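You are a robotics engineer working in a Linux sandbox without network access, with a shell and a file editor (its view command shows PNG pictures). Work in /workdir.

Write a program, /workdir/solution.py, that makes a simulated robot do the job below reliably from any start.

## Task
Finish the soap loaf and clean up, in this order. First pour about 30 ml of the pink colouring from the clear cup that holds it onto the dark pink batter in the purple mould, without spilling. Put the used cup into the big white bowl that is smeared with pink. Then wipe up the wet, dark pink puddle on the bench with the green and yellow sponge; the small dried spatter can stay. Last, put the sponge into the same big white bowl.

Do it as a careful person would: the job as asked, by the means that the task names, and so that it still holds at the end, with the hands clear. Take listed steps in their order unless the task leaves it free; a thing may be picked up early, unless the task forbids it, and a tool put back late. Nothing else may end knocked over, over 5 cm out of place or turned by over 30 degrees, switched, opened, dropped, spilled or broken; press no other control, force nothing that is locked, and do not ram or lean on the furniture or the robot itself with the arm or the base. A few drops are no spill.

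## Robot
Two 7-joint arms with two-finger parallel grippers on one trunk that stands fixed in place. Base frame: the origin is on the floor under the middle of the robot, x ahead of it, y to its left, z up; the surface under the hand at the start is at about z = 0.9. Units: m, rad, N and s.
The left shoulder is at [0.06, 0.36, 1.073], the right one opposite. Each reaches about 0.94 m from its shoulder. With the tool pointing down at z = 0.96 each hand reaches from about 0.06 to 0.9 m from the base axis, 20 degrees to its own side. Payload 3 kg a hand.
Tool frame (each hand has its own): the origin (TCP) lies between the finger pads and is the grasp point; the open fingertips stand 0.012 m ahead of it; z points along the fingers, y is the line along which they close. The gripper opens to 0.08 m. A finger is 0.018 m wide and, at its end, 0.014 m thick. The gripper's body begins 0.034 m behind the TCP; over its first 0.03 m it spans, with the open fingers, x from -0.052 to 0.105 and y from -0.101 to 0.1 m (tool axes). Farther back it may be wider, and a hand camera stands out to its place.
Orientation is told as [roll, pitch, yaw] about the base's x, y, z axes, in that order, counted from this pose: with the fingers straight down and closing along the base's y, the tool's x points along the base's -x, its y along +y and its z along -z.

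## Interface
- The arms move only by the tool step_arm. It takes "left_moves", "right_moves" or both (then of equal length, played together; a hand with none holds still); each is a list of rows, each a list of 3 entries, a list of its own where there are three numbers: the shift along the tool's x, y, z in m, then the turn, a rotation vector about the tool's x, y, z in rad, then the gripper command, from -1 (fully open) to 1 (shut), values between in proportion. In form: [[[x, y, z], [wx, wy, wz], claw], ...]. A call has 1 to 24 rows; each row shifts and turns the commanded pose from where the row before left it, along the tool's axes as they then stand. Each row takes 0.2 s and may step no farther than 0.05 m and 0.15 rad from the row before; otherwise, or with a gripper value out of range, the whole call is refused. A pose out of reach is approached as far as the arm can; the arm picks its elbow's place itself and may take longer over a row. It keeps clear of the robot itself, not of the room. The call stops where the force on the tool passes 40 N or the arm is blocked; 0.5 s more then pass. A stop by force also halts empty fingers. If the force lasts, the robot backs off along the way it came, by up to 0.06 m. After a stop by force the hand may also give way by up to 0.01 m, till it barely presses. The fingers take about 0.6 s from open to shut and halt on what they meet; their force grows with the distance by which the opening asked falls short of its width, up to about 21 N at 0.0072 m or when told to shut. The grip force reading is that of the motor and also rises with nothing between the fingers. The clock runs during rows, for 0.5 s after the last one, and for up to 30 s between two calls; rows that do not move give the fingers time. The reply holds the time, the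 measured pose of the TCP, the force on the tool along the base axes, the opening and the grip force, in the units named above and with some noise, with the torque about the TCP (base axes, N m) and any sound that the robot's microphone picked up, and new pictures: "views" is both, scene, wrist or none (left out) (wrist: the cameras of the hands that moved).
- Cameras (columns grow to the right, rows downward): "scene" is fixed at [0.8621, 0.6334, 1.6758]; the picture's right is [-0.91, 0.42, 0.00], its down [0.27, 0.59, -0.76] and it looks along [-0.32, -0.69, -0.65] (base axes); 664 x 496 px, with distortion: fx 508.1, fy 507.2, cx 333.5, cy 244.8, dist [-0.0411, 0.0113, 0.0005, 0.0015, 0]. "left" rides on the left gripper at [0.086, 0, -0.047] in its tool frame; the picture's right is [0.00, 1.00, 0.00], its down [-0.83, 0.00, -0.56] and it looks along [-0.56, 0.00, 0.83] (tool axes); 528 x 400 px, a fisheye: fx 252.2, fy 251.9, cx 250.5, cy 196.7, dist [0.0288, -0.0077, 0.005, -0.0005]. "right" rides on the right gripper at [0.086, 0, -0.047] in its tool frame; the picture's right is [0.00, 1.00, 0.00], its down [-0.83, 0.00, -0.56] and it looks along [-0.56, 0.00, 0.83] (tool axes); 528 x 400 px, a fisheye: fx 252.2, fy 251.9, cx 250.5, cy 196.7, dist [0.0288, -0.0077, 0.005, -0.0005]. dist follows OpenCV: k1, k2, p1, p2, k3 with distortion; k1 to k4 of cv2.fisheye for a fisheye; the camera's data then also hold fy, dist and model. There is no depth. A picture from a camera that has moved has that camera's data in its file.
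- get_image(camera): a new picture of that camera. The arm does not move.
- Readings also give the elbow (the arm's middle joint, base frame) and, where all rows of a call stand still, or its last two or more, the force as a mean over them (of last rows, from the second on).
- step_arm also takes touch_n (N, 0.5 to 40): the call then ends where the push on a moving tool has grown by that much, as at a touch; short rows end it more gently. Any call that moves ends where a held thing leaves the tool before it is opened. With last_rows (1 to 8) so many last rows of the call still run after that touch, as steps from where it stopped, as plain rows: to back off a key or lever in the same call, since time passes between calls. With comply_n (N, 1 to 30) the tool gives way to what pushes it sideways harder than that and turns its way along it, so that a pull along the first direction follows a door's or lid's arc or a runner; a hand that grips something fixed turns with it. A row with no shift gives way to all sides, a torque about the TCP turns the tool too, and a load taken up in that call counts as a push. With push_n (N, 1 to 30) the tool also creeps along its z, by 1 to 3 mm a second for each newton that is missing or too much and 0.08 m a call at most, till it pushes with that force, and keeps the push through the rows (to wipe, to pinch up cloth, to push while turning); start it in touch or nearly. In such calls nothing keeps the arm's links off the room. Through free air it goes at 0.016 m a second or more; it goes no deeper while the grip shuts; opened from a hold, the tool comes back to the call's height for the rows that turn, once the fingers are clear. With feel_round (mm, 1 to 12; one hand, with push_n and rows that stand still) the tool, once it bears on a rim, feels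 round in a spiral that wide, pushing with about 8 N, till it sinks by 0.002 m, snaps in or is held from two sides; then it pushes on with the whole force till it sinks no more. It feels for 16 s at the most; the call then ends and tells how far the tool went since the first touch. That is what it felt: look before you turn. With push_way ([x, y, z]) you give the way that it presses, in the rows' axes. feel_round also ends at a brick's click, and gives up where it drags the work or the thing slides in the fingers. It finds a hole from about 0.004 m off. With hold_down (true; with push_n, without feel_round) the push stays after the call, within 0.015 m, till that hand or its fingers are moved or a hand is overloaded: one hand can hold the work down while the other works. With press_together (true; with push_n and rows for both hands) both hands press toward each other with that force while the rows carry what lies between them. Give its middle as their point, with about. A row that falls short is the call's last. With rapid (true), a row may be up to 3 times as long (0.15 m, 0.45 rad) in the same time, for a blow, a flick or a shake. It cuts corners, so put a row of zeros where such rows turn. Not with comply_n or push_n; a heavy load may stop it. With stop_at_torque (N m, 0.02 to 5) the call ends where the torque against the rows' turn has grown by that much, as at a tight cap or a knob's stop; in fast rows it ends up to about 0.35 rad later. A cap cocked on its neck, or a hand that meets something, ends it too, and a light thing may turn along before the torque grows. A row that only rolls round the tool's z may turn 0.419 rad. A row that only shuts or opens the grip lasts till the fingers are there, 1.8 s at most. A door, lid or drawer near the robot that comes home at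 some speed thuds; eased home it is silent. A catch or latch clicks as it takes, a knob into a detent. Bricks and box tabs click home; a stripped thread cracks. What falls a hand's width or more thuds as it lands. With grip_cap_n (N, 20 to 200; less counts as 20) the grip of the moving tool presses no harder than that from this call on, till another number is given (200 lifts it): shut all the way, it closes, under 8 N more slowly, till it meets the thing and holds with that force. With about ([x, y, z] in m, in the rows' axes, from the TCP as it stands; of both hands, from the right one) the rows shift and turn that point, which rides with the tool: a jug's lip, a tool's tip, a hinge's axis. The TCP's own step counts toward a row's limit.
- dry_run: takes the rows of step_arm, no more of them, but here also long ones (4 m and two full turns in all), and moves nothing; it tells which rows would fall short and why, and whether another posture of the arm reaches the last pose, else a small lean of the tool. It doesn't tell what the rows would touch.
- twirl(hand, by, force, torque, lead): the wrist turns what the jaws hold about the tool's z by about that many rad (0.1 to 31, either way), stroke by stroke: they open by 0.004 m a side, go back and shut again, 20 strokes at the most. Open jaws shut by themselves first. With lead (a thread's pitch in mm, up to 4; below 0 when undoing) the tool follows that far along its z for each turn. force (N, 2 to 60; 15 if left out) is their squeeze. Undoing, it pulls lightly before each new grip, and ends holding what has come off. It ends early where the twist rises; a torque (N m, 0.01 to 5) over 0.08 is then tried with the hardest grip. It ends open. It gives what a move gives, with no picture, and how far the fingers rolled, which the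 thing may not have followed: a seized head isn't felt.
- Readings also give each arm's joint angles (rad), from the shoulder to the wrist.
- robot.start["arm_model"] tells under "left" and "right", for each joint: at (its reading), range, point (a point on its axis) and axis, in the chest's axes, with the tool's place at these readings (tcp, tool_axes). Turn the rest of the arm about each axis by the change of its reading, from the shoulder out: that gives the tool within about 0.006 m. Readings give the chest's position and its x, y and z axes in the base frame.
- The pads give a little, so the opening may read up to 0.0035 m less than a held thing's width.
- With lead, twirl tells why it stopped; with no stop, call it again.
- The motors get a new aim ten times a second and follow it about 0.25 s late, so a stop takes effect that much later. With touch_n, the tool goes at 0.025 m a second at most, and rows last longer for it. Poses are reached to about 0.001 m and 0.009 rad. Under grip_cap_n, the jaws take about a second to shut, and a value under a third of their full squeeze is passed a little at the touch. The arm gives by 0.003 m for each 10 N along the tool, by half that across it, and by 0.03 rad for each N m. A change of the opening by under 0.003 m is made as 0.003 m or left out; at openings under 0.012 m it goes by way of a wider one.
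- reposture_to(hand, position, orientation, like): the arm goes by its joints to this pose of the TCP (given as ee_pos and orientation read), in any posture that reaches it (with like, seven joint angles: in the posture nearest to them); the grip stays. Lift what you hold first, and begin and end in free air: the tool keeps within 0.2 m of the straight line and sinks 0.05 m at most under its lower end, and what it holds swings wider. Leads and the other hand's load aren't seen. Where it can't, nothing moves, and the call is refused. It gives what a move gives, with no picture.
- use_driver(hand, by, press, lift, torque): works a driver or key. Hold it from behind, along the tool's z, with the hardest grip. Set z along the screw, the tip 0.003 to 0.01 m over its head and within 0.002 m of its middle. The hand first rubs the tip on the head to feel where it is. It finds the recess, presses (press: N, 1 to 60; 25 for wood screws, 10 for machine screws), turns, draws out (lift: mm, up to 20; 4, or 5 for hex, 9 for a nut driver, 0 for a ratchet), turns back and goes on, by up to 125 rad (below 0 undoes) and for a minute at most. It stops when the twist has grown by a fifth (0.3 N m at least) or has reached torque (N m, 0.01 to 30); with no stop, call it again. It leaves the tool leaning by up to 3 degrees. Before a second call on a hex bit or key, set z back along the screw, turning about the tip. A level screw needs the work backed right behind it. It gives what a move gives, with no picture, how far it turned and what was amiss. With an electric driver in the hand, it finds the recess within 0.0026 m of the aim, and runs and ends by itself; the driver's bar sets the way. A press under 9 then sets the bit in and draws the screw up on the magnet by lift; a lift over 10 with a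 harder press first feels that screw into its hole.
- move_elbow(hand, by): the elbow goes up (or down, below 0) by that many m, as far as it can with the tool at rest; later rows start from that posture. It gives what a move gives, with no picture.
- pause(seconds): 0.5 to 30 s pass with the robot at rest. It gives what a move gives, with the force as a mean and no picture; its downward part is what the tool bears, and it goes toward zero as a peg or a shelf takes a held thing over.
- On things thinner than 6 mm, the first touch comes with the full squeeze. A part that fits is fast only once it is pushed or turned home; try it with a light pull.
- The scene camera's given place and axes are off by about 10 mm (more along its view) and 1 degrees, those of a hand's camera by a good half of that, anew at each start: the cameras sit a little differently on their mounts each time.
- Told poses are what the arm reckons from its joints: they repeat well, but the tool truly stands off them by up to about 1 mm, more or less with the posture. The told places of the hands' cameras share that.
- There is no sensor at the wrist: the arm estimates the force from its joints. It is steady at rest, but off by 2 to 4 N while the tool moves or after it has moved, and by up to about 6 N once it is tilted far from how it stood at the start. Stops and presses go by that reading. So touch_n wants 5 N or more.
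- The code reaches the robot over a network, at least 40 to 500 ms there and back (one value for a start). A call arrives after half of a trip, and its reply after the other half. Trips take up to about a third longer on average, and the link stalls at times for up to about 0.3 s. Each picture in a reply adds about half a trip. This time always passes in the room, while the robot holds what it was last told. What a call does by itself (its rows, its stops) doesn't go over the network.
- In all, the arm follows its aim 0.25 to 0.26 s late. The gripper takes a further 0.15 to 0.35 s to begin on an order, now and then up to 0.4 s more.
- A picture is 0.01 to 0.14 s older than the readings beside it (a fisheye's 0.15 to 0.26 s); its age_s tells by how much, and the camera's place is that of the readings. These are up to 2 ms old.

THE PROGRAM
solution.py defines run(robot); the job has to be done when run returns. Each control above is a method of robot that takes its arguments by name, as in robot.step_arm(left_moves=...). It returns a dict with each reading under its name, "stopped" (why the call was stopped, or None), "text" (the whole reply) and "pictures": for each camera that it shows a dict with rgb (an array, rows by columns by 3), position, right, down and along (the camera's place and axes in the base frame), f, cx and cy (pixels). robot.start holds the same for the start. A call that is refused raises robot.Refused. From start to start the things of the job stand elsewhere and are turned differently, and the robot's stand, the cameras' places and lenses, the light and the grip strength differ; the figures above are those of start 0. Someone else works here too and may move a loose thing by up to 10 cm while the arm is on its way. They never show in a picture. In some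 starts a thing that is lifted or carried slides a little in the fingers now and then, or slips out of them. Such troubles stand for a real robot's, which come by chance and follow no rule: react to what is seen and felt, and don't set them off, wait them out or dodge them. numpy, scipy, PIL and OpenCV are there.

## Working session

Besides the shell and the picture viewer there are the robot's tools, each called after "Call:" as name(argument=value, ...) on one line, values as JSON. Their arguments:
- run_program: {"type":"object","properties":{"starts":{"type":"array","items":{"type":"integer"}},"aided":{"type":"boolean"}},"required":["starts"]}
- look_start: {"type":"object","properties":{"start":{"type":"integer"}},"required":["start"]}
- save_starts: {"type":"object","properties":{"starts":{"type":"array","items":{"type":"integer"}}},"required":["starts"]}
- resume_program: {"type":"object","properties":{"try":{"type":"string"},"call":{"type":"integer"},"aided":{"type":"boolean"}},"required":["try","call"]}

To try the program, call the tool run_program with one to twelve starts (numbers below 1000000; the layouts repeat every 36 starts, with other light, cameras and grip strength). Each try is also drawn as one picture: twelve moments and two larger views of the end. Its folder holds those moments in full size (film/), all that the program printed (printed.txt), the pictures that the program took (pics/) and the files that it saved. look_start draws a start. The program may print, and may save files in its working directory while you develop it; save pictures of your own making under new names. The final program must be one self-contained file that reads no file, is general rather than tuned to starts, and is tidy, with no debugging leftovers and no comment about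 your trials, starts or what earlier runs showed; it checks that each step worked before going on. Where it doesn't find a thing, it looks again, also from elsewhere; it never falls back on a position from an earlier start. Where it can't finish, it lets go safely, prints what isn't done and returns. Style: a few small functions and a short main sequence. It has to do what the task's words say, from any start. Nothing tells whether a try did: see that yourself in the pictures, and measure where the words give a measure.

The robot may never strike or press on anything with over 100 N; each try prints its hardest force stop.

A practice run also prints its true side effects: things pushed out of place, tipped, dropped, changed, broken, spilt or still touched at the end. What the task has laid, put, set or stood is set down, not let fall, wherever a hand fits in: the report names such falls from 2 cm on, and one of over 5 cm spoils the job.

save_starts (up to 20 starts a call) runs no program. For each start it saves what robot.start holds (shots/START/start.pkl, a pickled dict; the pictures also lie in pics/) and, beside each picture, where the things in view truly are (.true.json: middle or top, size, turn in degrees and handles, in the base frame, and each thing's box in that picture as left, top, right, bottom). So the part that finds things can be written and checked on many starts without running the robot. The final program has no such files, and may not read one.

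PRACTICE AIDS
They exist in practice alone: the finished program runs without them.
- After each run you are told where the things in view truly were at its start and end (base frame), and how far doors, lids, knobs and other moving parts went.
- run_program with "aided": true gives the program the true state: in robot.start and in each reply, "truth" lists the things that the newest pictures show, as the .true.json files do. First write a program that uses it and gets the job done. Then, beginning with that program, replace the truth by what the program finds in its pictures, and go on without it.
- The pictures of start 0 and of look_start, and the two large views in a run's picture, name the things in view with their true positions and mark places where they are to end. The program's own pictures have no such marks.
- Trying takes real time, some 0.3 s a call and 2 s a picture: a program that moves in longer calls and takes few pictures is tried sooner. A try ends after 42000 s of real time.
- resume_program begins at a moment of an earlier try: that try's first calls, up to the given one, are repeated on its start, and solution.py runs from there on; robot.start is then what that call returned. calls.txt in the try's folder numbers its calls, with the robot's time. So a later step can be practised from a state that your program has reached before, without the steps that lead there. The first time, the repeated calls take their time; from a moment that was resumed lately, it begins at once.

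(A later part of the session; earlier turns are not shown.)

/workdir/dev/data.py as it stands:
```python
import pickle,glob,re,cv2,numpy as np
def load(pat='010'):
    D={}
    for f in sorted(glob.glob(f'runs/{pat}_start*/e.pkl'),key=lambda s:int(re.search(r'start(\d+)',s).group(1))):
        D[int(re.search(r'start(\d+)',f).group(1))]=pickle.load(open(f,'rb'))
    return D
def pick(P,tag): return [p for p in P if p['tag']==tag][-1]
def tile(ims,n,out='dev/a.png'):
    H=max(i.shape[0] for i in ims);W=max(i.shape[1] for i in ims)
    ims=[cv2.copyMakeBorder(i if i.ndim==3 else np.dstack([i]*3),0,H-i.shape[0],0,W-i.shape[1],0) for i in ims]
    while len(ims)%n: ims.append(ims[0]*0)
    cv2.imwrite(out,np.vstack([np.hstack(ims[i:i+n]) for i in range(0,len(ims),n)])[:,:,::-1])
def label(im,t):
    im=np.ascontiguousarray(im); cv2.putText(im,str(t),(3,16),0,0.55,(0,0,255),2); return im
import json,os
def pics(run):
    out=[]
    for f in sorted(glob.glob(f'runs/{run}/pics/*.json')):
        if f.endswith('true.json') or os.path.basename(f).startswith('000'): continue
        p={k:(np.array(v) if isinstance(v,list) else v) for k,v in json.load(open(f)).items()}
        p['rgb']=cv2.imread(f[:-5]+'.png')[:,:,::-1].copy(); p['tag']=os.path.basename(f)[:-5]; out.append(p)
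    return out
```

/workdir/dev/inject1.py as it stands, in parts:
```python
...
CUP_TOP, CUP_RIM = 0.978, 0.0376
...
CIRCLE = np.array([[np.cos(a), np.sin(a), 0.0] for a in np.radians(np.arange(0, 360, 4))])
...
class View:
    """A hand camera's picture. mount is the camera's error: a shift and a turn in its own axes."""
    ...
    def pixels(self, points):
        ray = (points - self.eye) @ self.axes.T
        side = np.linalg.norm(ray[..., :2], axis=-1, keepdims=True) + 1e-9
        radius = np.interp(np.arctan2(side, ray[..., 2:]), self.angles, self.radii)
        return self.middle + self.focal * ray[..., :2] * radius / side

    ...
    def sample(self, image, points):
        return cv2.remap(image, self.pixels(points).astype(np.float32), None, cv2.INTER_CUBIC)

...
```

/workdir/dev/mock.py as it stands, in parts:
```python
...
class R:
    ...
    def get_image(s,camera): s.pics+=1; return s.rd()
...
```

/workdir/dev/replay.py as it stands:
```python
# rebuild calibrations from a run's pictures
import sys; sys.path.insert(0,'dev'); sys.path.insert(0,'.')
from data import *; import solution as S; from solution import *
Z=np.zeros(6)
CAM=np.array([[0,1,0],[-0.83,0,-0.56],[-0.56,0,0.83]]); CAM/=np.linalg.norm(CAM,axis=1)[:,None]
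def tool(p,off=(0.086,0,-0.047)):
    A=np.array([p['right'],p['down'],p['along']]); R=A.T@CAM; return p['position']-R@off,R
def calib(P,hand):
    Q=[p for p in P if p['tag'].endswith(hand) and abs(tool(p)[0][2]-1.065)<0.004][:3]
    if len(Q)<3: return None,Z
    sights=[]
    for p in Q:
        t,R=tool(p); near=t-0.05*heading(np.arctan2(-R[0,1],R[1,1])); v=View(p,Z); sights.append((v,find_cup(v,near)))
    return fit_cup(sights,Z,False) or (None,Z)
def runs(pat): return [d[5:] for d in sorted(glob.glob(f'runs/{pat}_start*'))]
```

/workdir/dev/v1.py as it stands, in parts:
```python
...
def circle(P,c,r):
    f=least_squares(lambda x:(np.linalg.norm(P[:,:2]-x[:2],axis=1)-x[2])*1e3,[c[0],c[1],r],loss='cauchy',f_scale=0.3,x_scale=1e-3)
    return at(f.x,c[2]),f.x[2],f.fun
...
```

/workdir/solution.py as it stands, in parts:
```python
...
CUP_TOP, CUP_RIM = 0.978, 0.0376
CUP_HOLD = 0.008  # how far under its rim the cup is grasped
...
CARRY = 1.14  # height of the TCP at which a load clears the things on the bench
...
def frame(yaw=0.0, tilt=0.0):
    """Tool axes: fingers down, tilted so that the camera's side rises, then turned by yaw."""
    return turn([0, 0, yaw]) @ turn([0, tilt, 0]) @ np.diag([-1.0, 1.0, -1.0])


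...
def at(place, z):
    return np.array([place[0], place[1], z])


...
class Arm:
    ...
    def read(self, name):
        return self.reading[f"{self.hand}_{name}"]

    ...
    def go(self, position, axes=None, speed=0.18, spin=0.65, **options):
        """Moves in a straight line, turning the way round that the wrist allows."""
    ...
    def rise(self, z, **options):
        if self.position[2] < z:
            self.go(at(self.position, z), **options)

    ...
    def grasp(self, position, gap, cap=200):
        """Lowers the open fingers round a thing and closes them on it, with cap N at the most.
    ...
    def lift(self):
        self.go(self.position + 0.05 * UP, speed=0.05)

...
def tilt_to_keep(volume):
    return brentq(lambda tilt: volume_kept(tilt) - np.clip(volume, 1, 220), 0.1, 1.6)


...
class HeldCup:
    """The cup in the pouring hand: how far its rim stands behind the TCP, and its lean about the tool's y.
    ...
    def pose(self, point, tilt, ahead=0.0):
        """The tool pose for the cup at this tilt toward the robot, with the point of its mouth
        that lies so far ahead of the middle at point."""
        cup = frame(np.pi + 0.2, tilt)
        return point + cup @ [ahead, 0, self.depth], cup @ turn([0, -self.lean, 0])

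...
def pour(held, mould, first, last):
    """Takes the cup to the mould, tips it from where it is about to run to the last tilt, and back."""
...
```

View /workdir/dev/a.png

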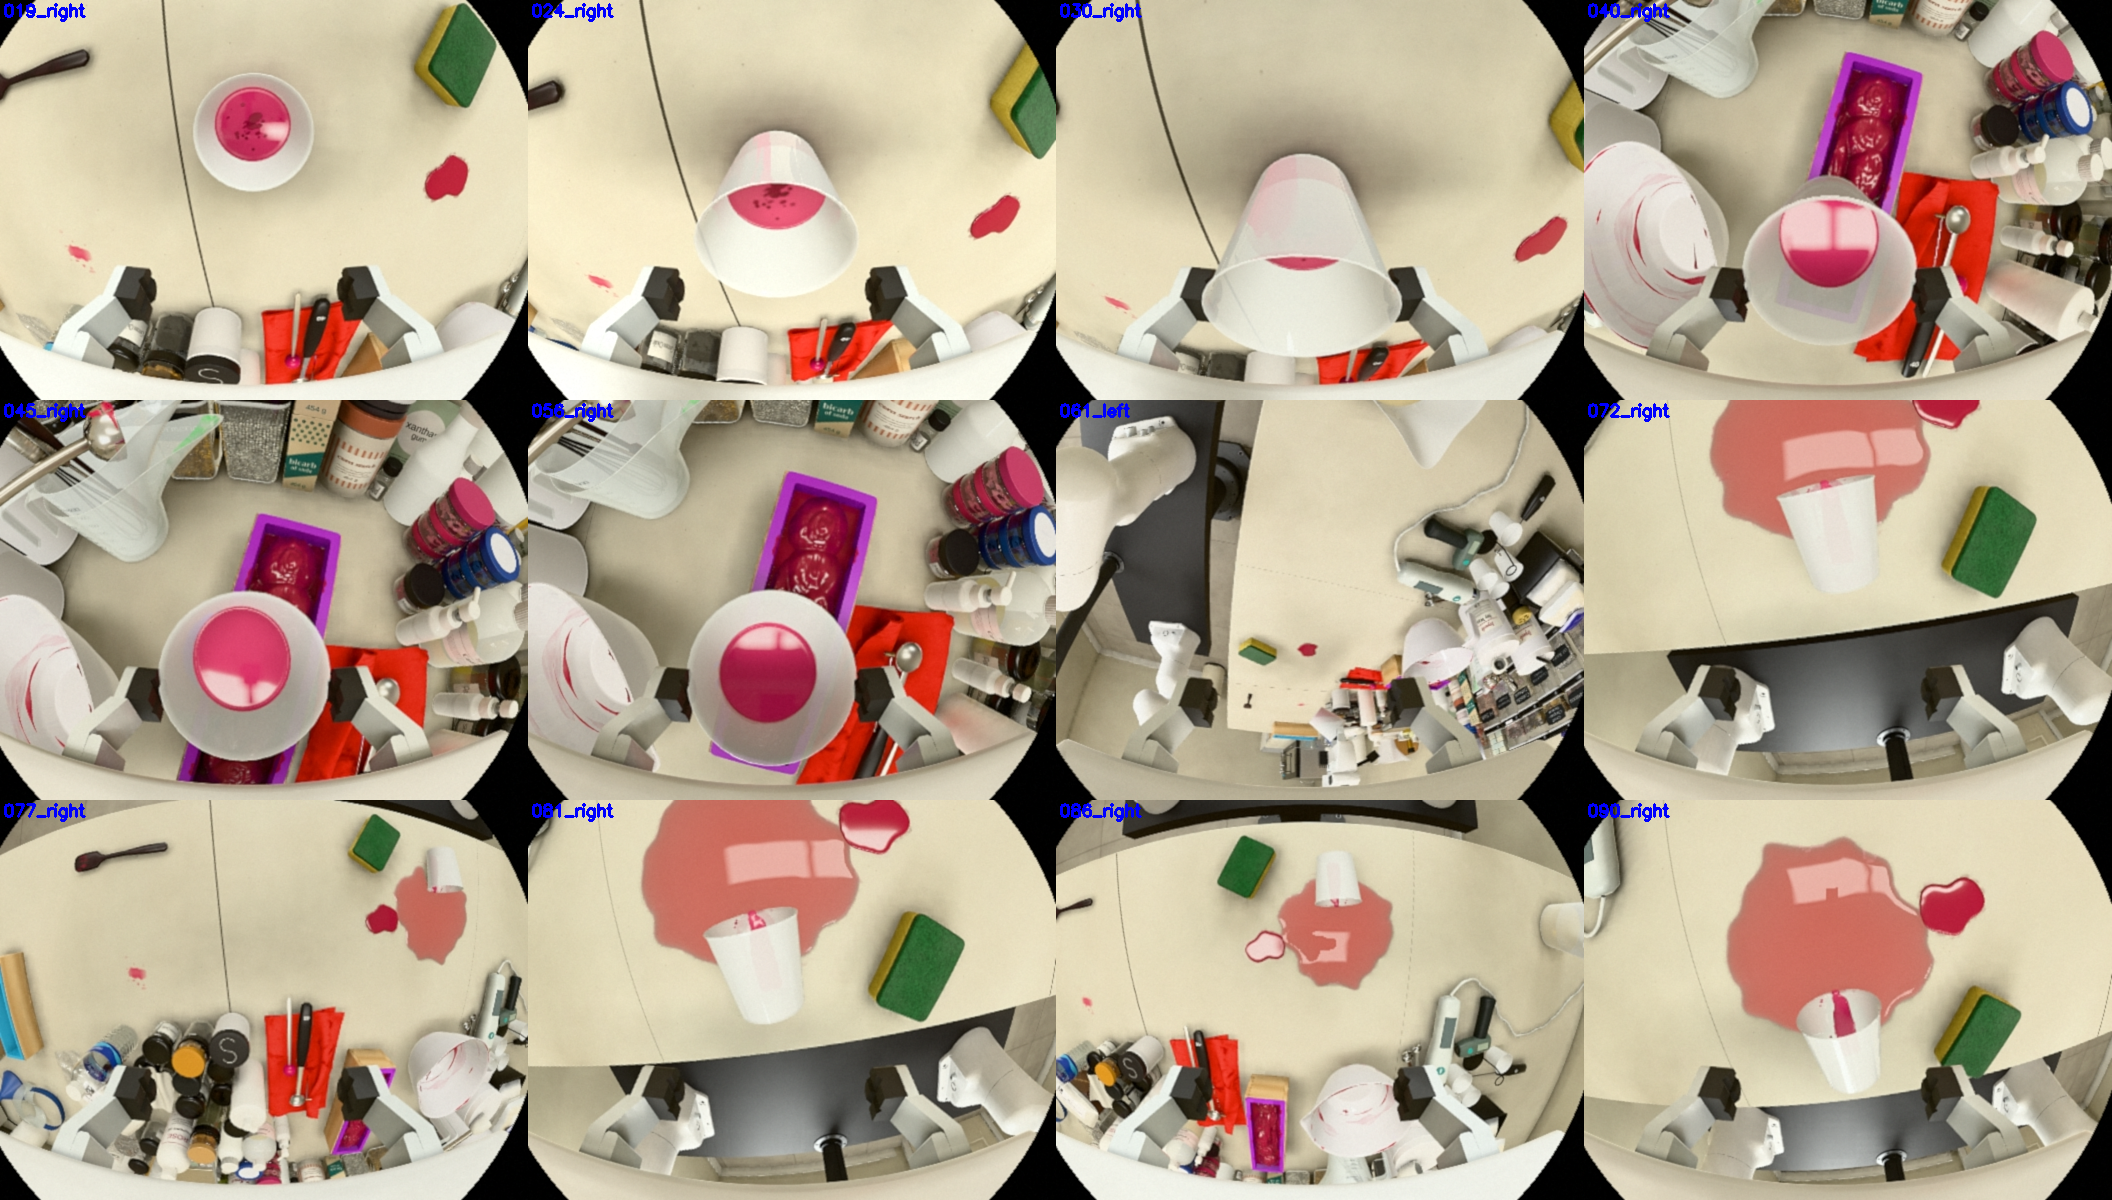

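```bash
cd /workdir && grep -n "CUP_HOLD\s*=\|CUP_HOLD," dev/solution_v*.py | head; ls dev | tr '\n' ' '; cat > dev/probe_tail.py <<'E'


def spy(robot, hand="right"):
    step=robot.step_arm
    def logged(**k):
        r=step(**k)
        im=robot.get_image(camera=hand)
        c=[t for t in im.get("truth",[]) if t["name"]=="colour cup"]
        R=Rotation.from_euler("xyz",r[hand+"_orientation"]).as_matrix()@frame()
        p=np.array(r[hand+"_ee_pos"])
        txt=""
        if c:
            c=c[0]; txt="cup in tool %s tilt %s"%((R.T@(np.array(c["centre"])-p)*1000).round(0),c["tilt"])
        print("t %.1f z %.3f handtilt %.0f gap %.4f F %.1f"%(r["t"],p[2],np.degrees(np.arccos(-R[2,2])),r[hand+"_finger_gap"],r[hand+"_gripper_force"]),txt,(r["stopped"] or "")[:60])
        return r
    class P:
        Refused=robot.Refused; start=robot.start
        def __getattr__(s,n): return logged if n=="step_arm" else getattr(robot,n)
    return P()
E
python - <<'E'
s=open('dev/solution_v6.py').read()+open('dev/probe_tail.py').read()+'''

def run(robot):
    robot=spy(robot)
    arm=Arm(robot,"right")
    p=arm.position.copy()
    arm.grasp(at(p,CUP_TOP-CUP_HOLD),0.064,20)
    held=HeldCup(arm)
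    arm.lift()
    arm.rise(CARRY-0.02,speed=0.08)
    mould=(np.array([0.893,-0.067,0.98]),-0.07)
    pour(held,mould,tilt_to_keep(73),tilt_to_keep(43))
    arm.go(*held.pose(at((0.43,0.07),1.08),0),speed=0.1,spin=0.55)
'''
open('solution.py','w').write(s)
E
```

```text
dev/solution_v4.py:15:CUP_HOLD = 0.008  # how far under its rim the cup is grasped
dev/solution_v4.py:506:        self.arm, self.depth, self.lean, self.slid = arm, CUP_HOLD, 0.0, False
dev/solution_v5.py:15:CUP_HOLD = 0.008  # how far under its rim the cup is grasped
dev/solution_v5.py:507:        self.arm, self.depth, self.lean, self.slid = arm, CUP_HOLD, 0.0, False
dev/solution_v6.py:15:CUP_HOLD = 0.008  # how far under its rim the cup is grasped
dev/solution_v6.py:515:        self.arm, self.depth, self.lean, self.slid = arm, CUP_HOLD, 0.0, False
a.png all.py b.png base.py build.sh data.py diag1.py e1.py e2.py e20.py e21.py e22.py e23.py e24.py e3.py e4.py e5.py e6.py e60.py e7.py ed.py inject1.py lay.py lib.py m1.png m2.png m3.png mkinject.py mock.py mock2.py mont.py mounts.pkl ortho.py replay.py sheet.py solution_draft1.py solution_v1.py solution_v2.py solution_v2b.py solution_v3.py solution_v4.py solution_v5.py solution_v6.py summ.py t1.py t10.py t11.py t12.py t13.py t14.py t15.py t16.py t17.py t18.py t2.py t20.py t21.py t22.py t23.py t24.py t25.py t26.py t27.py t28.py t29.py t3.py t30.py t4.py t5.py t6.py t7.py t8.py t9.py v1.py 
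```

Call:
resume_program(try="025_start685371", call=20, aided=true)

```text
start 685371: the program ran to its end; ended at 88 s after 45 calls; force stops 0; side effects: colour cup is still touched; sponge was laid on the spill, not wiped over it; picture: runs/026_start685371/film.png
truly, at the start (base frame, m): colour cup middle [0.447, -0.286, 0.939], turned -67.0 degrees; purple soap mould middle [0.893, -0.067, 0.943], turned -94.0 degrees; batter bowl middle [0.797, 0.139, 0.962], turned -96.0 degrees; sponge middle [0.36, -0.077, 0.916]; jar lid middle [0.714, -0.335, 0.983], turned -90.0 degrees; jar lid middle [0.725, -0.399, 1.009], turned -90.0 degrees; gold mica jar middle [0.725, -0.399, 0.995], turned -90.0 degrees; bottle cap middle [0.811, -0.305, 1.057], turned 0.0 degrees; jar lid middle [0.726, -0.398, 0.973], turned 80.0 degrees; sugar jar middle [0.714, -0.335, 0.943], turned -90.0 degrees; jar lid middle [0.727, -0.467, 0.973], turned -125.0 degrees; jar lid middle [0.781, -0.413, 0.993], turned -88.0 degrees; bottle cap middle [0.741, -0.569, 1.093], turned -60.0 degrees; umber oxide jar middle [0.726, -0.398, 0.938], turned 80.0 degrees; blender button middle [0.738, 0.295, 0.953], slid to -0.0 (shut 0.0, open 0.002); stick blender middle [0.699, 0.302, 0.925], turned 79.0 degrees
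truly, at the end (base frame, m): colour cup middle [0.416, 0.07, 1.032], turned 113.0 degrees; purple soap mould middle [0.893, -0.066, 0.943], turned -94.0 degrees; batter bowl middle [0.797, 0.139, 0.962], turned -96.0 degrees; sponge middle [0.36, -0.077, 0.916]; batter jug middle [0.415, 0.62, 0.98], turned -70.0 degrees; stick blender middle [0.699, 0.302, 0.925], turned 79.0 degrees; brown measuring spoon middle [0.761, 0.25, 0.908], turned -154.0 degrees; steel measuring spoon middle [0.749, 0.262, 0.906], turned -167.0 degrees; blender button middle [0.738, 0.295, 0.953], slid to -0.0 (shut 0.0, open 0.002); batter scoop middle [0.778, -0.199, 0.914], turned -1.0 degrees; infrared thermometer middle [0.66, 0.39, 0.916], turned -78.0 degrees
truly, parts that move: blender button slides from 0 (shut) to 2 (open) mm: -0 at the start, -0 to -0 on the way, -0 at the end; mister head slides from 0 (shut) to 7 (open) mm: -0 at the start, -0 to -0 on the way, -0 at the end; scoop release wire turns from 0 (shut) to 2 (open) degrees: -0 at the start, -0 to -0 on the way, -0 at the end; pump head slides from 0 (shut) to 7 (open) mm: -0 at the start, -0 to -0 on the way, -0 at the end
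t 29.3 z 1.000 handtilt 0 gap 0.0799 F 0.0 cup in tool [ 1.  1. 61.] tilt 0 
t 31.1 z 0.970 handtilt 0 gap 0.0799 F 0.0 cup in tool [ 1.  1. 31.] tilt 0 
t 33.4 z 0.970 handtilt 0 gap 0.0709 F 15.7 cup in tool [ 1. -0. 31.] tilt 0 
t 36.5 z 1.020 handtilt 0 gap 0.0706 F 17.0 cup in tool [ 2.  0. 43.] tilt 0 
t 38.5 z 1.121 handtilt 0 gap 0.0703 F 15.8 cup in tool [ 1.  0. 43.] tilt 0 
t 44.1 z 1.130 handtilt 0 gap 0.0703 F 16.0 cup in tool [ 2.  0. 43.] tilt 1 
t 46.2 z 1.133 handtilt 0 gap 0.0703 F 16.3 cup in tool [ 1. -1. 44.] tilt 1 
t 50.0 z 1.103 handtilt 34 gap 0.0700 F 15.6 cup in tool [-3. -0. 43.] tilt 29 
t 53.1 z 1.073 handtilt 34 gap 0.0700 F 15.3 cup in tool [-4. -1. 43.] tilt 28 
t 57.4 z 1.067 handtilt 51 gap 0.0700 F 15.6 cup in tool [-7. -1. 42.] tilt 39 
t 59.5 z 1.067 handtilt 51 gap 0.0700 F 15.3 cup in tool [-7. -1. 42.] tilt 39 
t 65.1 z 1.064 handtilt 63 gap 0.0700 F 15.1 cup in tool [-13.  -3.  41.] tilt 42 
t 68.2 z 1.067 handtilt 69 gap 0.0700 F 15.6 cup in tool [-14.  -2.  40.] tilt 47 
t 73.6 z 1.067 handtilt 69 gap 0.0700 F 15.5 cup in tool [-14.  -2.  40.] tilt 46 
t 77.0 z 1.074 handtilt 35 gap 0.0700 F 15.6 cup in tool [-15.  -3.  39.] tilt 11 
t 79.9 z 1.103 handtilt 34 gap 0.0700 F 14.9 cup in tool [-15.  -3.  40.] tilt 11 
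t 83.8 z 1.133 handtilt 0 gap 0.0700 F 15.0 cup in tool [-15.  -3.  40.] tilt 24 
t 87.6 z 1.073 handtilt 0 gap 0.0693 F 16.4 cup in tool [-13.  -3.  41.] tilt 20
```

```bash
cd /workdir && cp dev/solution_v6.py solution.py && cat $(ls -d runs/0*_start685371 | tail -1)/printed.txt
```

```text
t 29.3 z 1.000 handtilt 0 gap 0.0799 F 0.0 cup in tool [ 1.  1. 61.] tilt 0 
t 31.1 z 0.970 handtilt 0 gap 0.0799 F 0.0 cup in tool [ 1.  1. 31.] tilt 0 
t 33.4 z 0.970 handtilt 0 gap 0.0709 F 15.7 cup in tool [ 1. -0. 31.] tilt 0 
t 36.5 z 1.020 handtilt 0 gap 0.0706 F 17.0 cup in tool [ 2.  0. 43.] tilt 0 
t 38.5 z 1.121 handtilt 0 gap 0.0703 F 15.8 cup in tool [ 1.  0. 43.] tilt 0 
t 44.1 z 1.130 handtilt 0 gap 0.0703 F 16.0 cup in tool [ 2.  0. 43.] tilt 1 
t 46.2 z 1.133 handtilt 0 gap 0.0703 F 16.3 cup in tool [ 1. -1. 44.] tilt 1 
t 50.0 z 1.103 handtilt 34 gap 0.0700 F 15.6 cup in tool [-3. -0. 43.] tilt 29 
t 53.1 z 1.073 handtilt 34 gap 0.0700 F 15.3 cup in tool [-4. -1. 43.] tilt 28 
t 57.4 z 1.067 handtilt 51 gap 0.0700 F 15.6 cup in tool [-7. -1. 42.] tilt 39 
t 59.5 z 1.067 handtilt 51 gap 0.0700 F 15.3 cup in tool [-7. -1. 42.] tilt 39 
t 65.1 z 1.064 handtilt 63 gap 0.0700 F 15.1 cup in tool [-13.  -3.  41.] tilt 42 
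t 68.2 z 1.067 handtilt 69 gap 0.0700 F 15.6 cup in tool [-14.  -2.  40.] tilt 47 
t 73.6 z 1.067 handtilt 69 gap 0.0700 F 15.5 cup in tool [-14.  -2.  40.] tilt 46 
t 77.0 z 1.074 handtilt 35 gap 0.0700 F 15.6 cup in tool [-15.  -3.  39.] tilt 11 
t 79.9 z 1.103 handtilt 34 gap 0.0700 F 14.9 cup in tool [-15.  -3.  40.] tilt 11 
t 83.8 z 1.133 handtilt 0 gap 0.0700 F 15.0 cup in tool [-15.  -3.  40.] tilt 24 
t 87.6 z 1.073 handtilt 0 gap 0.0693 F 16.4 cup in tool [-13.  -3.  41.] tilt 20 
```

```bash
cd /workdir && cat > dev/mkprobe.py <<'E'
import sys
s=open('dev/solution_v6.py').read().replace('CUP_HOLD = 0.008','CUP_HOLD = '+sys.argv[1])+open('dev/probe_tail.py').read()+'''

def run(robot):
    robot=spy(robot)
    arm=Arm(robot,"right")
    p=arm.position.copy()
    arm.go(at(p,0.98),touch_n=6)
    arm.grasp(at(p,CUP_TOP-CUP_HOLD),%s,20)
    held=HeldCup(arm); held.find_rim=lambda v:None
    arm.lift()
    arm.rise(CARRY-0.02,speed=0.08)
    mould=(np.array([%s]),-0.07)
    pour(held,mould,tilt_to_keep(73),tilt_to_keep(43))
    arm.go(*held.pose(at((0.43,0.07),1.08),0),speed=0.1,spin=0.55)
'''%(sys.argv[2],sys.argv[3] if len(sys.argv)>3 else '0.893,-0.067,0.98')
open('solution.py','w').write(s.replace("    arm.go(at(p,0.98),touch_n=6)\n",""))
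E
python dev/mkprobe.py 0.022 0.062
```

```text
(no output)
```

Call:
resume_program(try="025_start685371", call=20, aided=true)

```text
start 685371: the program ran to its end; ended at 88 s after 45 calls; force stops 0; side effects: colour cup is still touched; sponge was laid on the spill, not wiped over it; picture: runs/027_start685371/film.png
truly, at the start (base frame, m): colour cup middle [0.447, -0.286, 0.939], turned -67.0 degrees; purple soap mould middle [0.893, -0.067, 0.943], turned -94.0 degrees; batter bowl middle [0.797, 0.139, 0.962], turned -96.0 degrees; sponge middle [0.36, -0.077, 0.916]; jar lid middle [0.714, -0.335, 0.983], turned -90.0 degrees; jar lid middle [0.725, -0.399, 1.009], turned -90.0 degrees; gold mica jar middle [0.725, -0.399, 0.995], turned -90.0 degrees; bottle cap middle [0.811, -0.305, 1.057], turned 0.0 degrees; jar lid middle [0.726, -0.398, 0.973], turned 80.0 degrees; sugar jar middle [0.714, -0.335, 0.943], turned -90.0 degrees; jar lid middle [0.727, -0.467, 0.973], turned -125.0 degrees; jar lid middle [0.781, -0.413, 0.993], turned -88.0 degrees; bottle cap middle [0.741, -0.569, 1.093], turned -60.0 degrees; umber oxide jar middle [0.726, -0.398, 0.938], turned 80.0 degrees; blender button middle [0.738, 0.295, 0.953], slid to -0.0 (shut 0.0, open 0.002); stick blender middle [0.699, 0.302, 0.925], turned 79.0 degrees
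truly, at the end (base frame, m): colour cup middle [0.43, 0.068, 1.037], turned 125.0 degrees; purple soap mould middle [0.892, -0.066, 0.943], turned -94.0 degrees; batter bowl middle [0.797, 0.139, 0.962], turned -96.0 degrees; sponge middle [0.36, -0.077, 0.916]; batter jug middle [0.415, 0.62, 0.98], turned -70.0 degrees; stick blender middle [0.699, 0.302, 0.925], turned 79.0 degrees; brown measuring spoon middle [0.761, 0.25, 0.908], turned -154.0 degrees; steel measuring spoon middle [0.749, 0.262, 0.906], turned -167.0 degrees; blender button middle [0.738, 0.295, 0.953], slid to -0.0 (shut 0.0, open 0.002); batter scoop middle [0.778, -0.199, 0.914], turned -1.0 degrees; infrared thermometer middle [0.66, 0.39, 0.916], turned -78.0 degrees
truly, parts that move: blender button slides from 0 (shut) to 2 (open) mm: -0 at the start, -0 to -0 on the way, -0 at the end; scoop release wire turns from 0 (shut) to 2 (open) degrees: -0 at the start, -0 to -0 on the way, -0 at the end; pump head slides from 0 (shut) to 7 (open) mm: -0 at the start, -0 to -0 on the way, -0 at the end; mister head slides from 0 (shut) to 7 (open) mm: -0 at the start, -0 to -0 on the way, -0 at the end; white clay lid lever turns from 0 (shut) to 85 (open) degrees: -0 at the start, -0 to -0 on the way, -0 at the end
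t 29.3 z 0.986 handtilt 0 gap 0.0799 F 0.1 cup in tool [ 1.  1. 47.] tilt 0 
t 31.1 z 0.956 handtilt 0 gap 0.0799 F 0.0 cup in tool [ 1.  1. 17.] tilt 0 
t 33.4 z 0.957 handtilt 0 gap 0.0677 F 19.2 cup in tool [ 1. -0. 17.] tilt 0 
t 36.5 z 1.006 handtilt 0 gap 0.0677 F 18.9 cup in tool [ 1. -0. 17.] tilt 0 
t 39.4 z 1.119 handtilt 0 gap 0.0686 F 17.6 cup in tool [ 1.  0. 20.] tilt 1 
t 44.9 z 1.117 handtilt 0 gap 0.0686 F 17.3 cup in tool [ 0. -0. 21.] tilt 0 
t 46.9 z 1.117 handtilt 0 gap 0.0686 F 17.2 cup in tool [ 0.  0. 22.] tilt 0 
t 51.0 z 1.091 handtilt 34 gap 0.0686 F 17.0 cup in tool [ 1. -0. 22.] tilt 35 
t 54.0 z 1.060 handtilt 34 gap 0.0686 F 16.7 cup in tool [ 1. -1. 21.] tilt 35 
t 58.4 z 1.057 handtilt 51 gap 0.0686 F 17.0 cup in tool [ 1.  0. 21.] tilt 52 
t 60.5 z 1.057 handtilt 51 gap 0.0686 F 17.1 cup in tool [ 0.  1. 21.] tilt 52 
t 66.0 z 1.056 handtilt 63 gap 0.0686 F 17.1 cup in tool [ 1.  0. 21.] tilt 63 
t 69.0 z 1.060 handtilt 69 gap 0.0686 F 17.6 cup in tool [ 1. -0. 21.] tilt 69 
t 74.5 z 1.060 handtilt 69 gap 0.0686 F 17.2 cup in tool [ 1.  0. 21.] tilt 69 
t 78.0 z 1.060 handtilt 34 gap 0.0686 F 17.4 cup in tool [ 1. -0. 22.] tilt 35 
t 80.8 z 1.090 handtilt 34 gap 0.0686 F 16.9 cup in tool [ 1.  0. 20.] tilt 35 
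t 84.9 z 1.117 handtilt 0 gap 0.0686 F 17.0 cup in tool [ 0.  1. 21.] tilt 0 
t 88.2 z 1.058 handtilt 0 gap 0.0686 F 17.2 cup in tool [ 1.  0. 21.] tilt 0
```

```bash
cd /workdir && cp dev/solution_v6.py solution.py
```

```text
(no output)
```

```bash
cd /workdir && cmp solution.py dev/solution_v6.py; sed -n '/^class HeldCup/,/def pose/p' dev/solution_v3.py; cat dev/t27.py; ls runs/027_start685371/pics/*.png | wc -l; python - <<'E'
import sys; sys.path.insert(0,'dev')
from data import *
A=pics('027_start685371'); B=pics('026_start685371')
print([p['tag'] for p in A]); print([p['tag'] for p in B])
tile([label(p['rgb'],'deep '+p['tag']) for p in [A[k] for k in (-19,-14,-11,-5)]]+[label(p['rgb'],'shallow '+p['tag']) for p in [B[k] for k in (-19,-14,-11,-5)]],4)
E
```

```text
class HeldCup:
    """The cup in the pouring hand, from when it is grasped; follows where it slides in the fingers."""

    def __init__(self, arm, depth):
        self.arm, self.depth, self.lean = arm, depth, 0.0
        self.rim = rim_in_hand(arm.look(), *arm.measured())

    def check(self):
        view = self.arm.look()
        seen = rim_in_hand(view, *self.arm.measured())
        if seen and self.rim:
            deeper, turned = np.subtract(seen, self.rim)
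            if abs(deeper) > 0.003 or abs(turned) > 0.04:
                print(f"The cup has slid in the fingers by {1000 * deeper:.0f} mm and {turned:.2f} rad.")
                self.depth, self.lean, self.rim = self.depth + deeper, self.lean + turned, seen
        return view

    def pose(self, point, tilt, ahead=0.0):
from replay import *
import sys
class A:
    def __init__(s,m): s.m=m
    def look(s): return View(s.p,s.m)
    def measured(s): return tool(s.p)
for r in runs(sys.argv[1]):
    P=pics(r); c,m=calib(P,'right')
    Q=[p for p in P if p['tag'].endswith('right') and ((tool(p)[0][0]>0.62 and tool(p)[0][2]<1.2 and tool(p)[1][0,2]>0.4) or tool(p)[0][2]<0.98)]
    if not Q: continue
    a=A(m); a.p=Q[0]; h=HeldCup(a)
    print(r[9:],[None if x is None else float(round(x*1e3,1)) for x in (h.find_rim(View(p,m)) for p in Q)])
23
['026_right', '028_right', '030_right', '032_right', '035_right', '037_right', '040_right', '043_right', '045_right', '048_right', '050_right', '052_right', '055_right', '057_right', '059_right', '062_right', '064_right', '068_right', '070_right', '073_right', '075_right', '078_right', '080_right']
['025_right', '027_right', '029_right', '032_right', '034_right', '037_right', '039_right', '042_right', '044_right', '047_right', '049_right', '051_right', '054_right', '056_right', '058_right', '061_right', '063_right', '067_right', '069_right', '072_right', '074_right', '077_right', '079_right']
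```

View /workdir/dev/a.png

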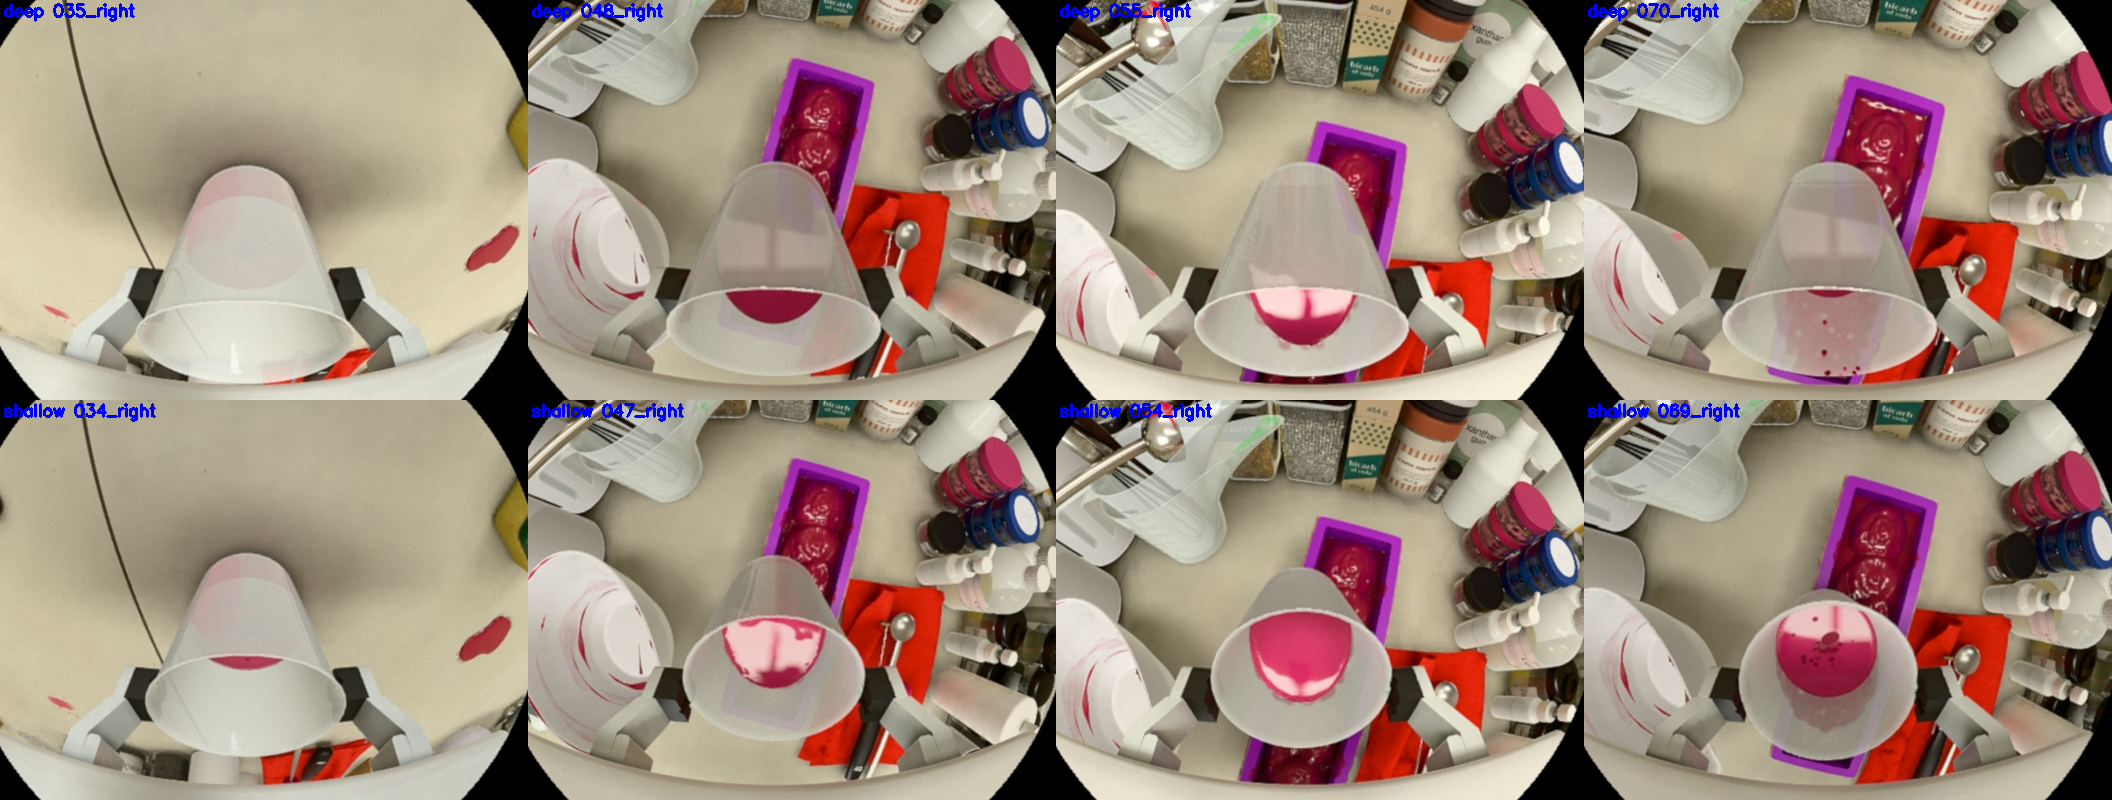

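```bash
cd /workdir && sed -n '/^def rim_in_hand/,/^$/p' dev/solution_v3.py; cat dev/replay.py; grep -H "slid\|lost" runs/01[1-9]*/printed.txt runs/02[05]*/printed.txt | cut -c1-140; cd dev && cd .. && python dev/t27.py 025
```

```text
def rim_in_hand(view, position, axes):
    """How far the held cup's rim stands behind the TCP and how it leans about the tool's y, or None."""
    grey = cv2.GaussianBlur(view.green + view.blue, (0, 0), 0.8)
    ridges = np.tanh(cv2.morphologyEx(grey, cv2.MORPH_TOPHAT, np.ones((7, 7))) / 25)
    depth, lean = np.mgrid[-0.008:0.014:0.0005, -0.5:0.5:0.005].reshape(2, -1, 1)
    x, y = CUP_RIM * CIRCLE[:, :2].T
    rim = np.broadcast_arrays(x * np.cos(lean) - depth * np.sin(lean), 0.96 * y,
                              -x * np.sin(lean) - depth * np.cos(lean))
    scores = view.sample(cv2.GaussianBlur(ridges, (0, 0), 1.5), position + np.stack(rim, -1) @ axes.T).mean(1)
    return (depth.flat[scores.argmax()], lean.flat[scores.argmax()]) if scores.max() > 0.35 else None

# rebuild calibrations from a run's pictures
import sys; sys.path.insert(0,'dev'); sys.path.insert(0,'.')
from data import *; import solution as S; from solution import *
Z=np.zeros(6)
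CAM=np.array([[0,1,0],[-0.83,0,-0.56],[-0.56,0,0.83]]); CAM/=np.linalg.norm(CAM,axis=1)[:,None]
def tool(p,off=(0.086,0,-0.047)):
    A=np.array([p['right'],p['down'],p['along']]); R=A.T@CAM; return p['position']-R@off,R
def calib(P,hand):
    Q=[p for p in P if p['tag'].endswith(hand) and abs(tool(p)[0][2]-1.065)<0.004][:3]
    if len(Q)<3: return None,Z
    sights=[]
    for p in Q:
        t,R=tool(p); near=t-0.05*heading(np.arctan2(-R[0,1],R[1,1])); v=View(p,Z); sights.append((v,find_cup(v,near)))
    return fit_cup(sights,Z,False) or (None,Z)
def runs(pat): return [d[5:] for d in sorted(glob.glob(f'runs/{pat}_start*'))]
runs/013_start769233/printed.txt:The cup has slid in the fingers.
runs/013_start915410/printed.txt:The cup has slid in the fingers.
runs/013_start915410/printed.txt:The cup has slid in the fingers.
runs/013_start938099/printed.txt:The cup has slid in the fingers.
runs/016_start129611/printed.txt:The cup has slid in the fingers by -1 mm and -0.11 rad.
runs/016_start323394/printed.txt:The cup has slid in the fingers by -3 mm and -0.04 rad.
runs/016_start894458/printed.txt:The cup has slid in the fingers by 1 mm and -0.04 rad.
runs/016_start894458/printed.txt:The cup has slid in the fingers by 2 mm and 0.07 rad.
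runs/025_start685371/printed.txt:put_cup_away: the left hand lost its load
runs/025_start685371/printed.txt:put_cup_away: the left hand lost its load
185411 [-0.3, -0.2, -0.3, -0.1]
274500 [0.6, 0.8, 0.6, 0.9]
316920 [0.2, 0.2, 0.3, 0.3]
337966 [0.3, 0.3, 0.3, 0.3]
366729 [1.4, 1.5, 1.5, 1.6]
395878 [1.2, 1.2, 1.0, 1.2]
52191 [-0.4, -0.4, -0.3, -0.4]
554741 [-0.2, -0.3, -0.1, -0.1]
573956 [-0.1, -0.0, -0.0, -0.0]
685371 [1.2, None, None, None]
938370 [2.1, 2.0, 2.1, 2.1]
956633 [0.6, 0.7, 0.5, 0.8]
```

```bash
cd /workdir && cat > dev/t31.py <<'E'
from replay import *
import time
def rim_in_hand(view, position, axes):
    depth, lean = np.mgrid[-0.016:0.028:0.0005, -0.2:1.2:0.02].reshape(2, -1, 1)
    x, y = CUP_RIM * CIRCLE[:, :2].T
    rim = np.stack(np.broadcast_arrays(x * np.cos(lean), 0.97 * y, x * np.sin(lean) - depth), -1)
    grey = cv2.GaussianBlur(view.green + view.blue, (0, 0), 0.8)
    ridges = np.tanh(cv2.morphologyEx(grey, cv2.MORPH_TOPHAT, np.ones((7, 7))) / 25)
    scores = view.sample(cv2.GaussianBlur(ridges, (0, 0), 1.5), position + rim @ axes.T).mean(1)
    k=scores.argmax()
    return depth.flat[k], lean.flat[k], scores.max(), view.pixels(position + rim[k] @ axes.T)
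def rim2(view, position, axes):
    depth, lean = np.mgrid[-0.016:0.028:0.0005, -0.2:1.2:0.02].reshape(2, -1, 1)
    x, y = CUP_RIM * CIRCLE[:, :2].T
    rim = np.stack(np.broadcast_arrays(x * np.cos(lean), 0.97 * y, x * np.sin(lean) - depth), -1)
    px=view.pixels(position + rim @ axes.T)
    t=np.roll(px,1,1)-np.roll(px,-1,1); t/=np.linalg.norm(t,axis=-1,keepdims=True)
    grey = cv2.GaussianBlur(view.green + view.blue, (0, 0), 1)
    gy,gx=np.gradient(grey); g=(gx+1j*gy); g=(g/np.sqrt(abs(g)**2+4))**2
    f=lambda im: cv2.remap(cv2.GaussianBlur(np.float32(im),(0,0),1.5),np.float32(px),None,cv2.INTER_LINEAR)
    tt=(t[...,0]+1j*t[...,1])**2
    scores=-(f(g.real)*tt.real+f(g.imag)*tt.imag).mean(1)
    k=scores.argmax()
    return depth.flat[k], lean.flat[k], scores.max(), px[k]
if __name__=='__main__':
    P=pics('025_start685371'); c,m=calib(P,'right')
    Q=[p for p in P if p['tag'][:3] in('030','040','045','056')]+[pics('026_start685371')[k] for k in (-18,-14,-11,-5)]+[pics('027_start685371')[k] for k in (-19,-14,-11,-5)]
    ims=[]
    for p in Q:
        v=View(p,m); im=p['rgb'].copy(); out=[]
        for fn,col in (rim_in_hand,(0,0,255)),(rim2,(0,200,0)):
            t=time.time(); d,l,s,px=fn(v,*tool(p)); out.append('%5.1f mm %5.2f rad s %.2f'%(d*1e3,l,s))
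            for q in px[::2]: cv2.circle(im,tuple(int(round(a)) for a in q),1,col,-1)
        print(p['tag'],*out,sep='  |  '); ims.append(label(im[130:,90:420],p['tag']))
    tile(ims,4)
E
python dev/t31.py
```

```text
030_right  |    5.5 mm -0.02 rad s 0.36  |    6.5 mm  0.00 rad s 0.78
040_right  |  -11.0 mm  0.28 rad s 0.47  |  -11.0 mm  0.34 rad s 0.83
045_right  |   -9.5 mm  0.50 rad s 0.49  |  -16.0 mm  0.92 rad s 0.87
056_right  |  -16.0 mm  1.04 rad s 0.36  |  -14.5 mm  0.86 rad s 0.82
037_right  |   -7.5 mm -0.02 rad s 0.44  |   -6.5 mm  0.00 rad s 0.78
047_right  |   -7.0 mm  0.08 rad s 0.53  |   -6.0 mm  0.12 rad s 0.85
054_right  |   -7.0 mm  0.18 rad s 0.58  |   -5.5 mm  0.20 rad s 0.88
069_right  |   -5.5 mm  0.36 rad s 0.45  |   -7.0 mm  0.42 rad s 0.86
035_right  |   19.5 mm -0.02 rad s 0.44  |   20.5 mm  0.00 rad s 0.76
048_right  |   16.0 mm -0.02 rad s 0.56  |   16.5 mm  0.00 rad s 0.79
055_right  |   16.0 mm -0.02 rad s 0.58  |   16.5 mm  0.00 rad s 0.83
070_right  |   16.0 mm -0.02 rad s 0.60  |   16.5 mm  0.02 rad s 0.77
```

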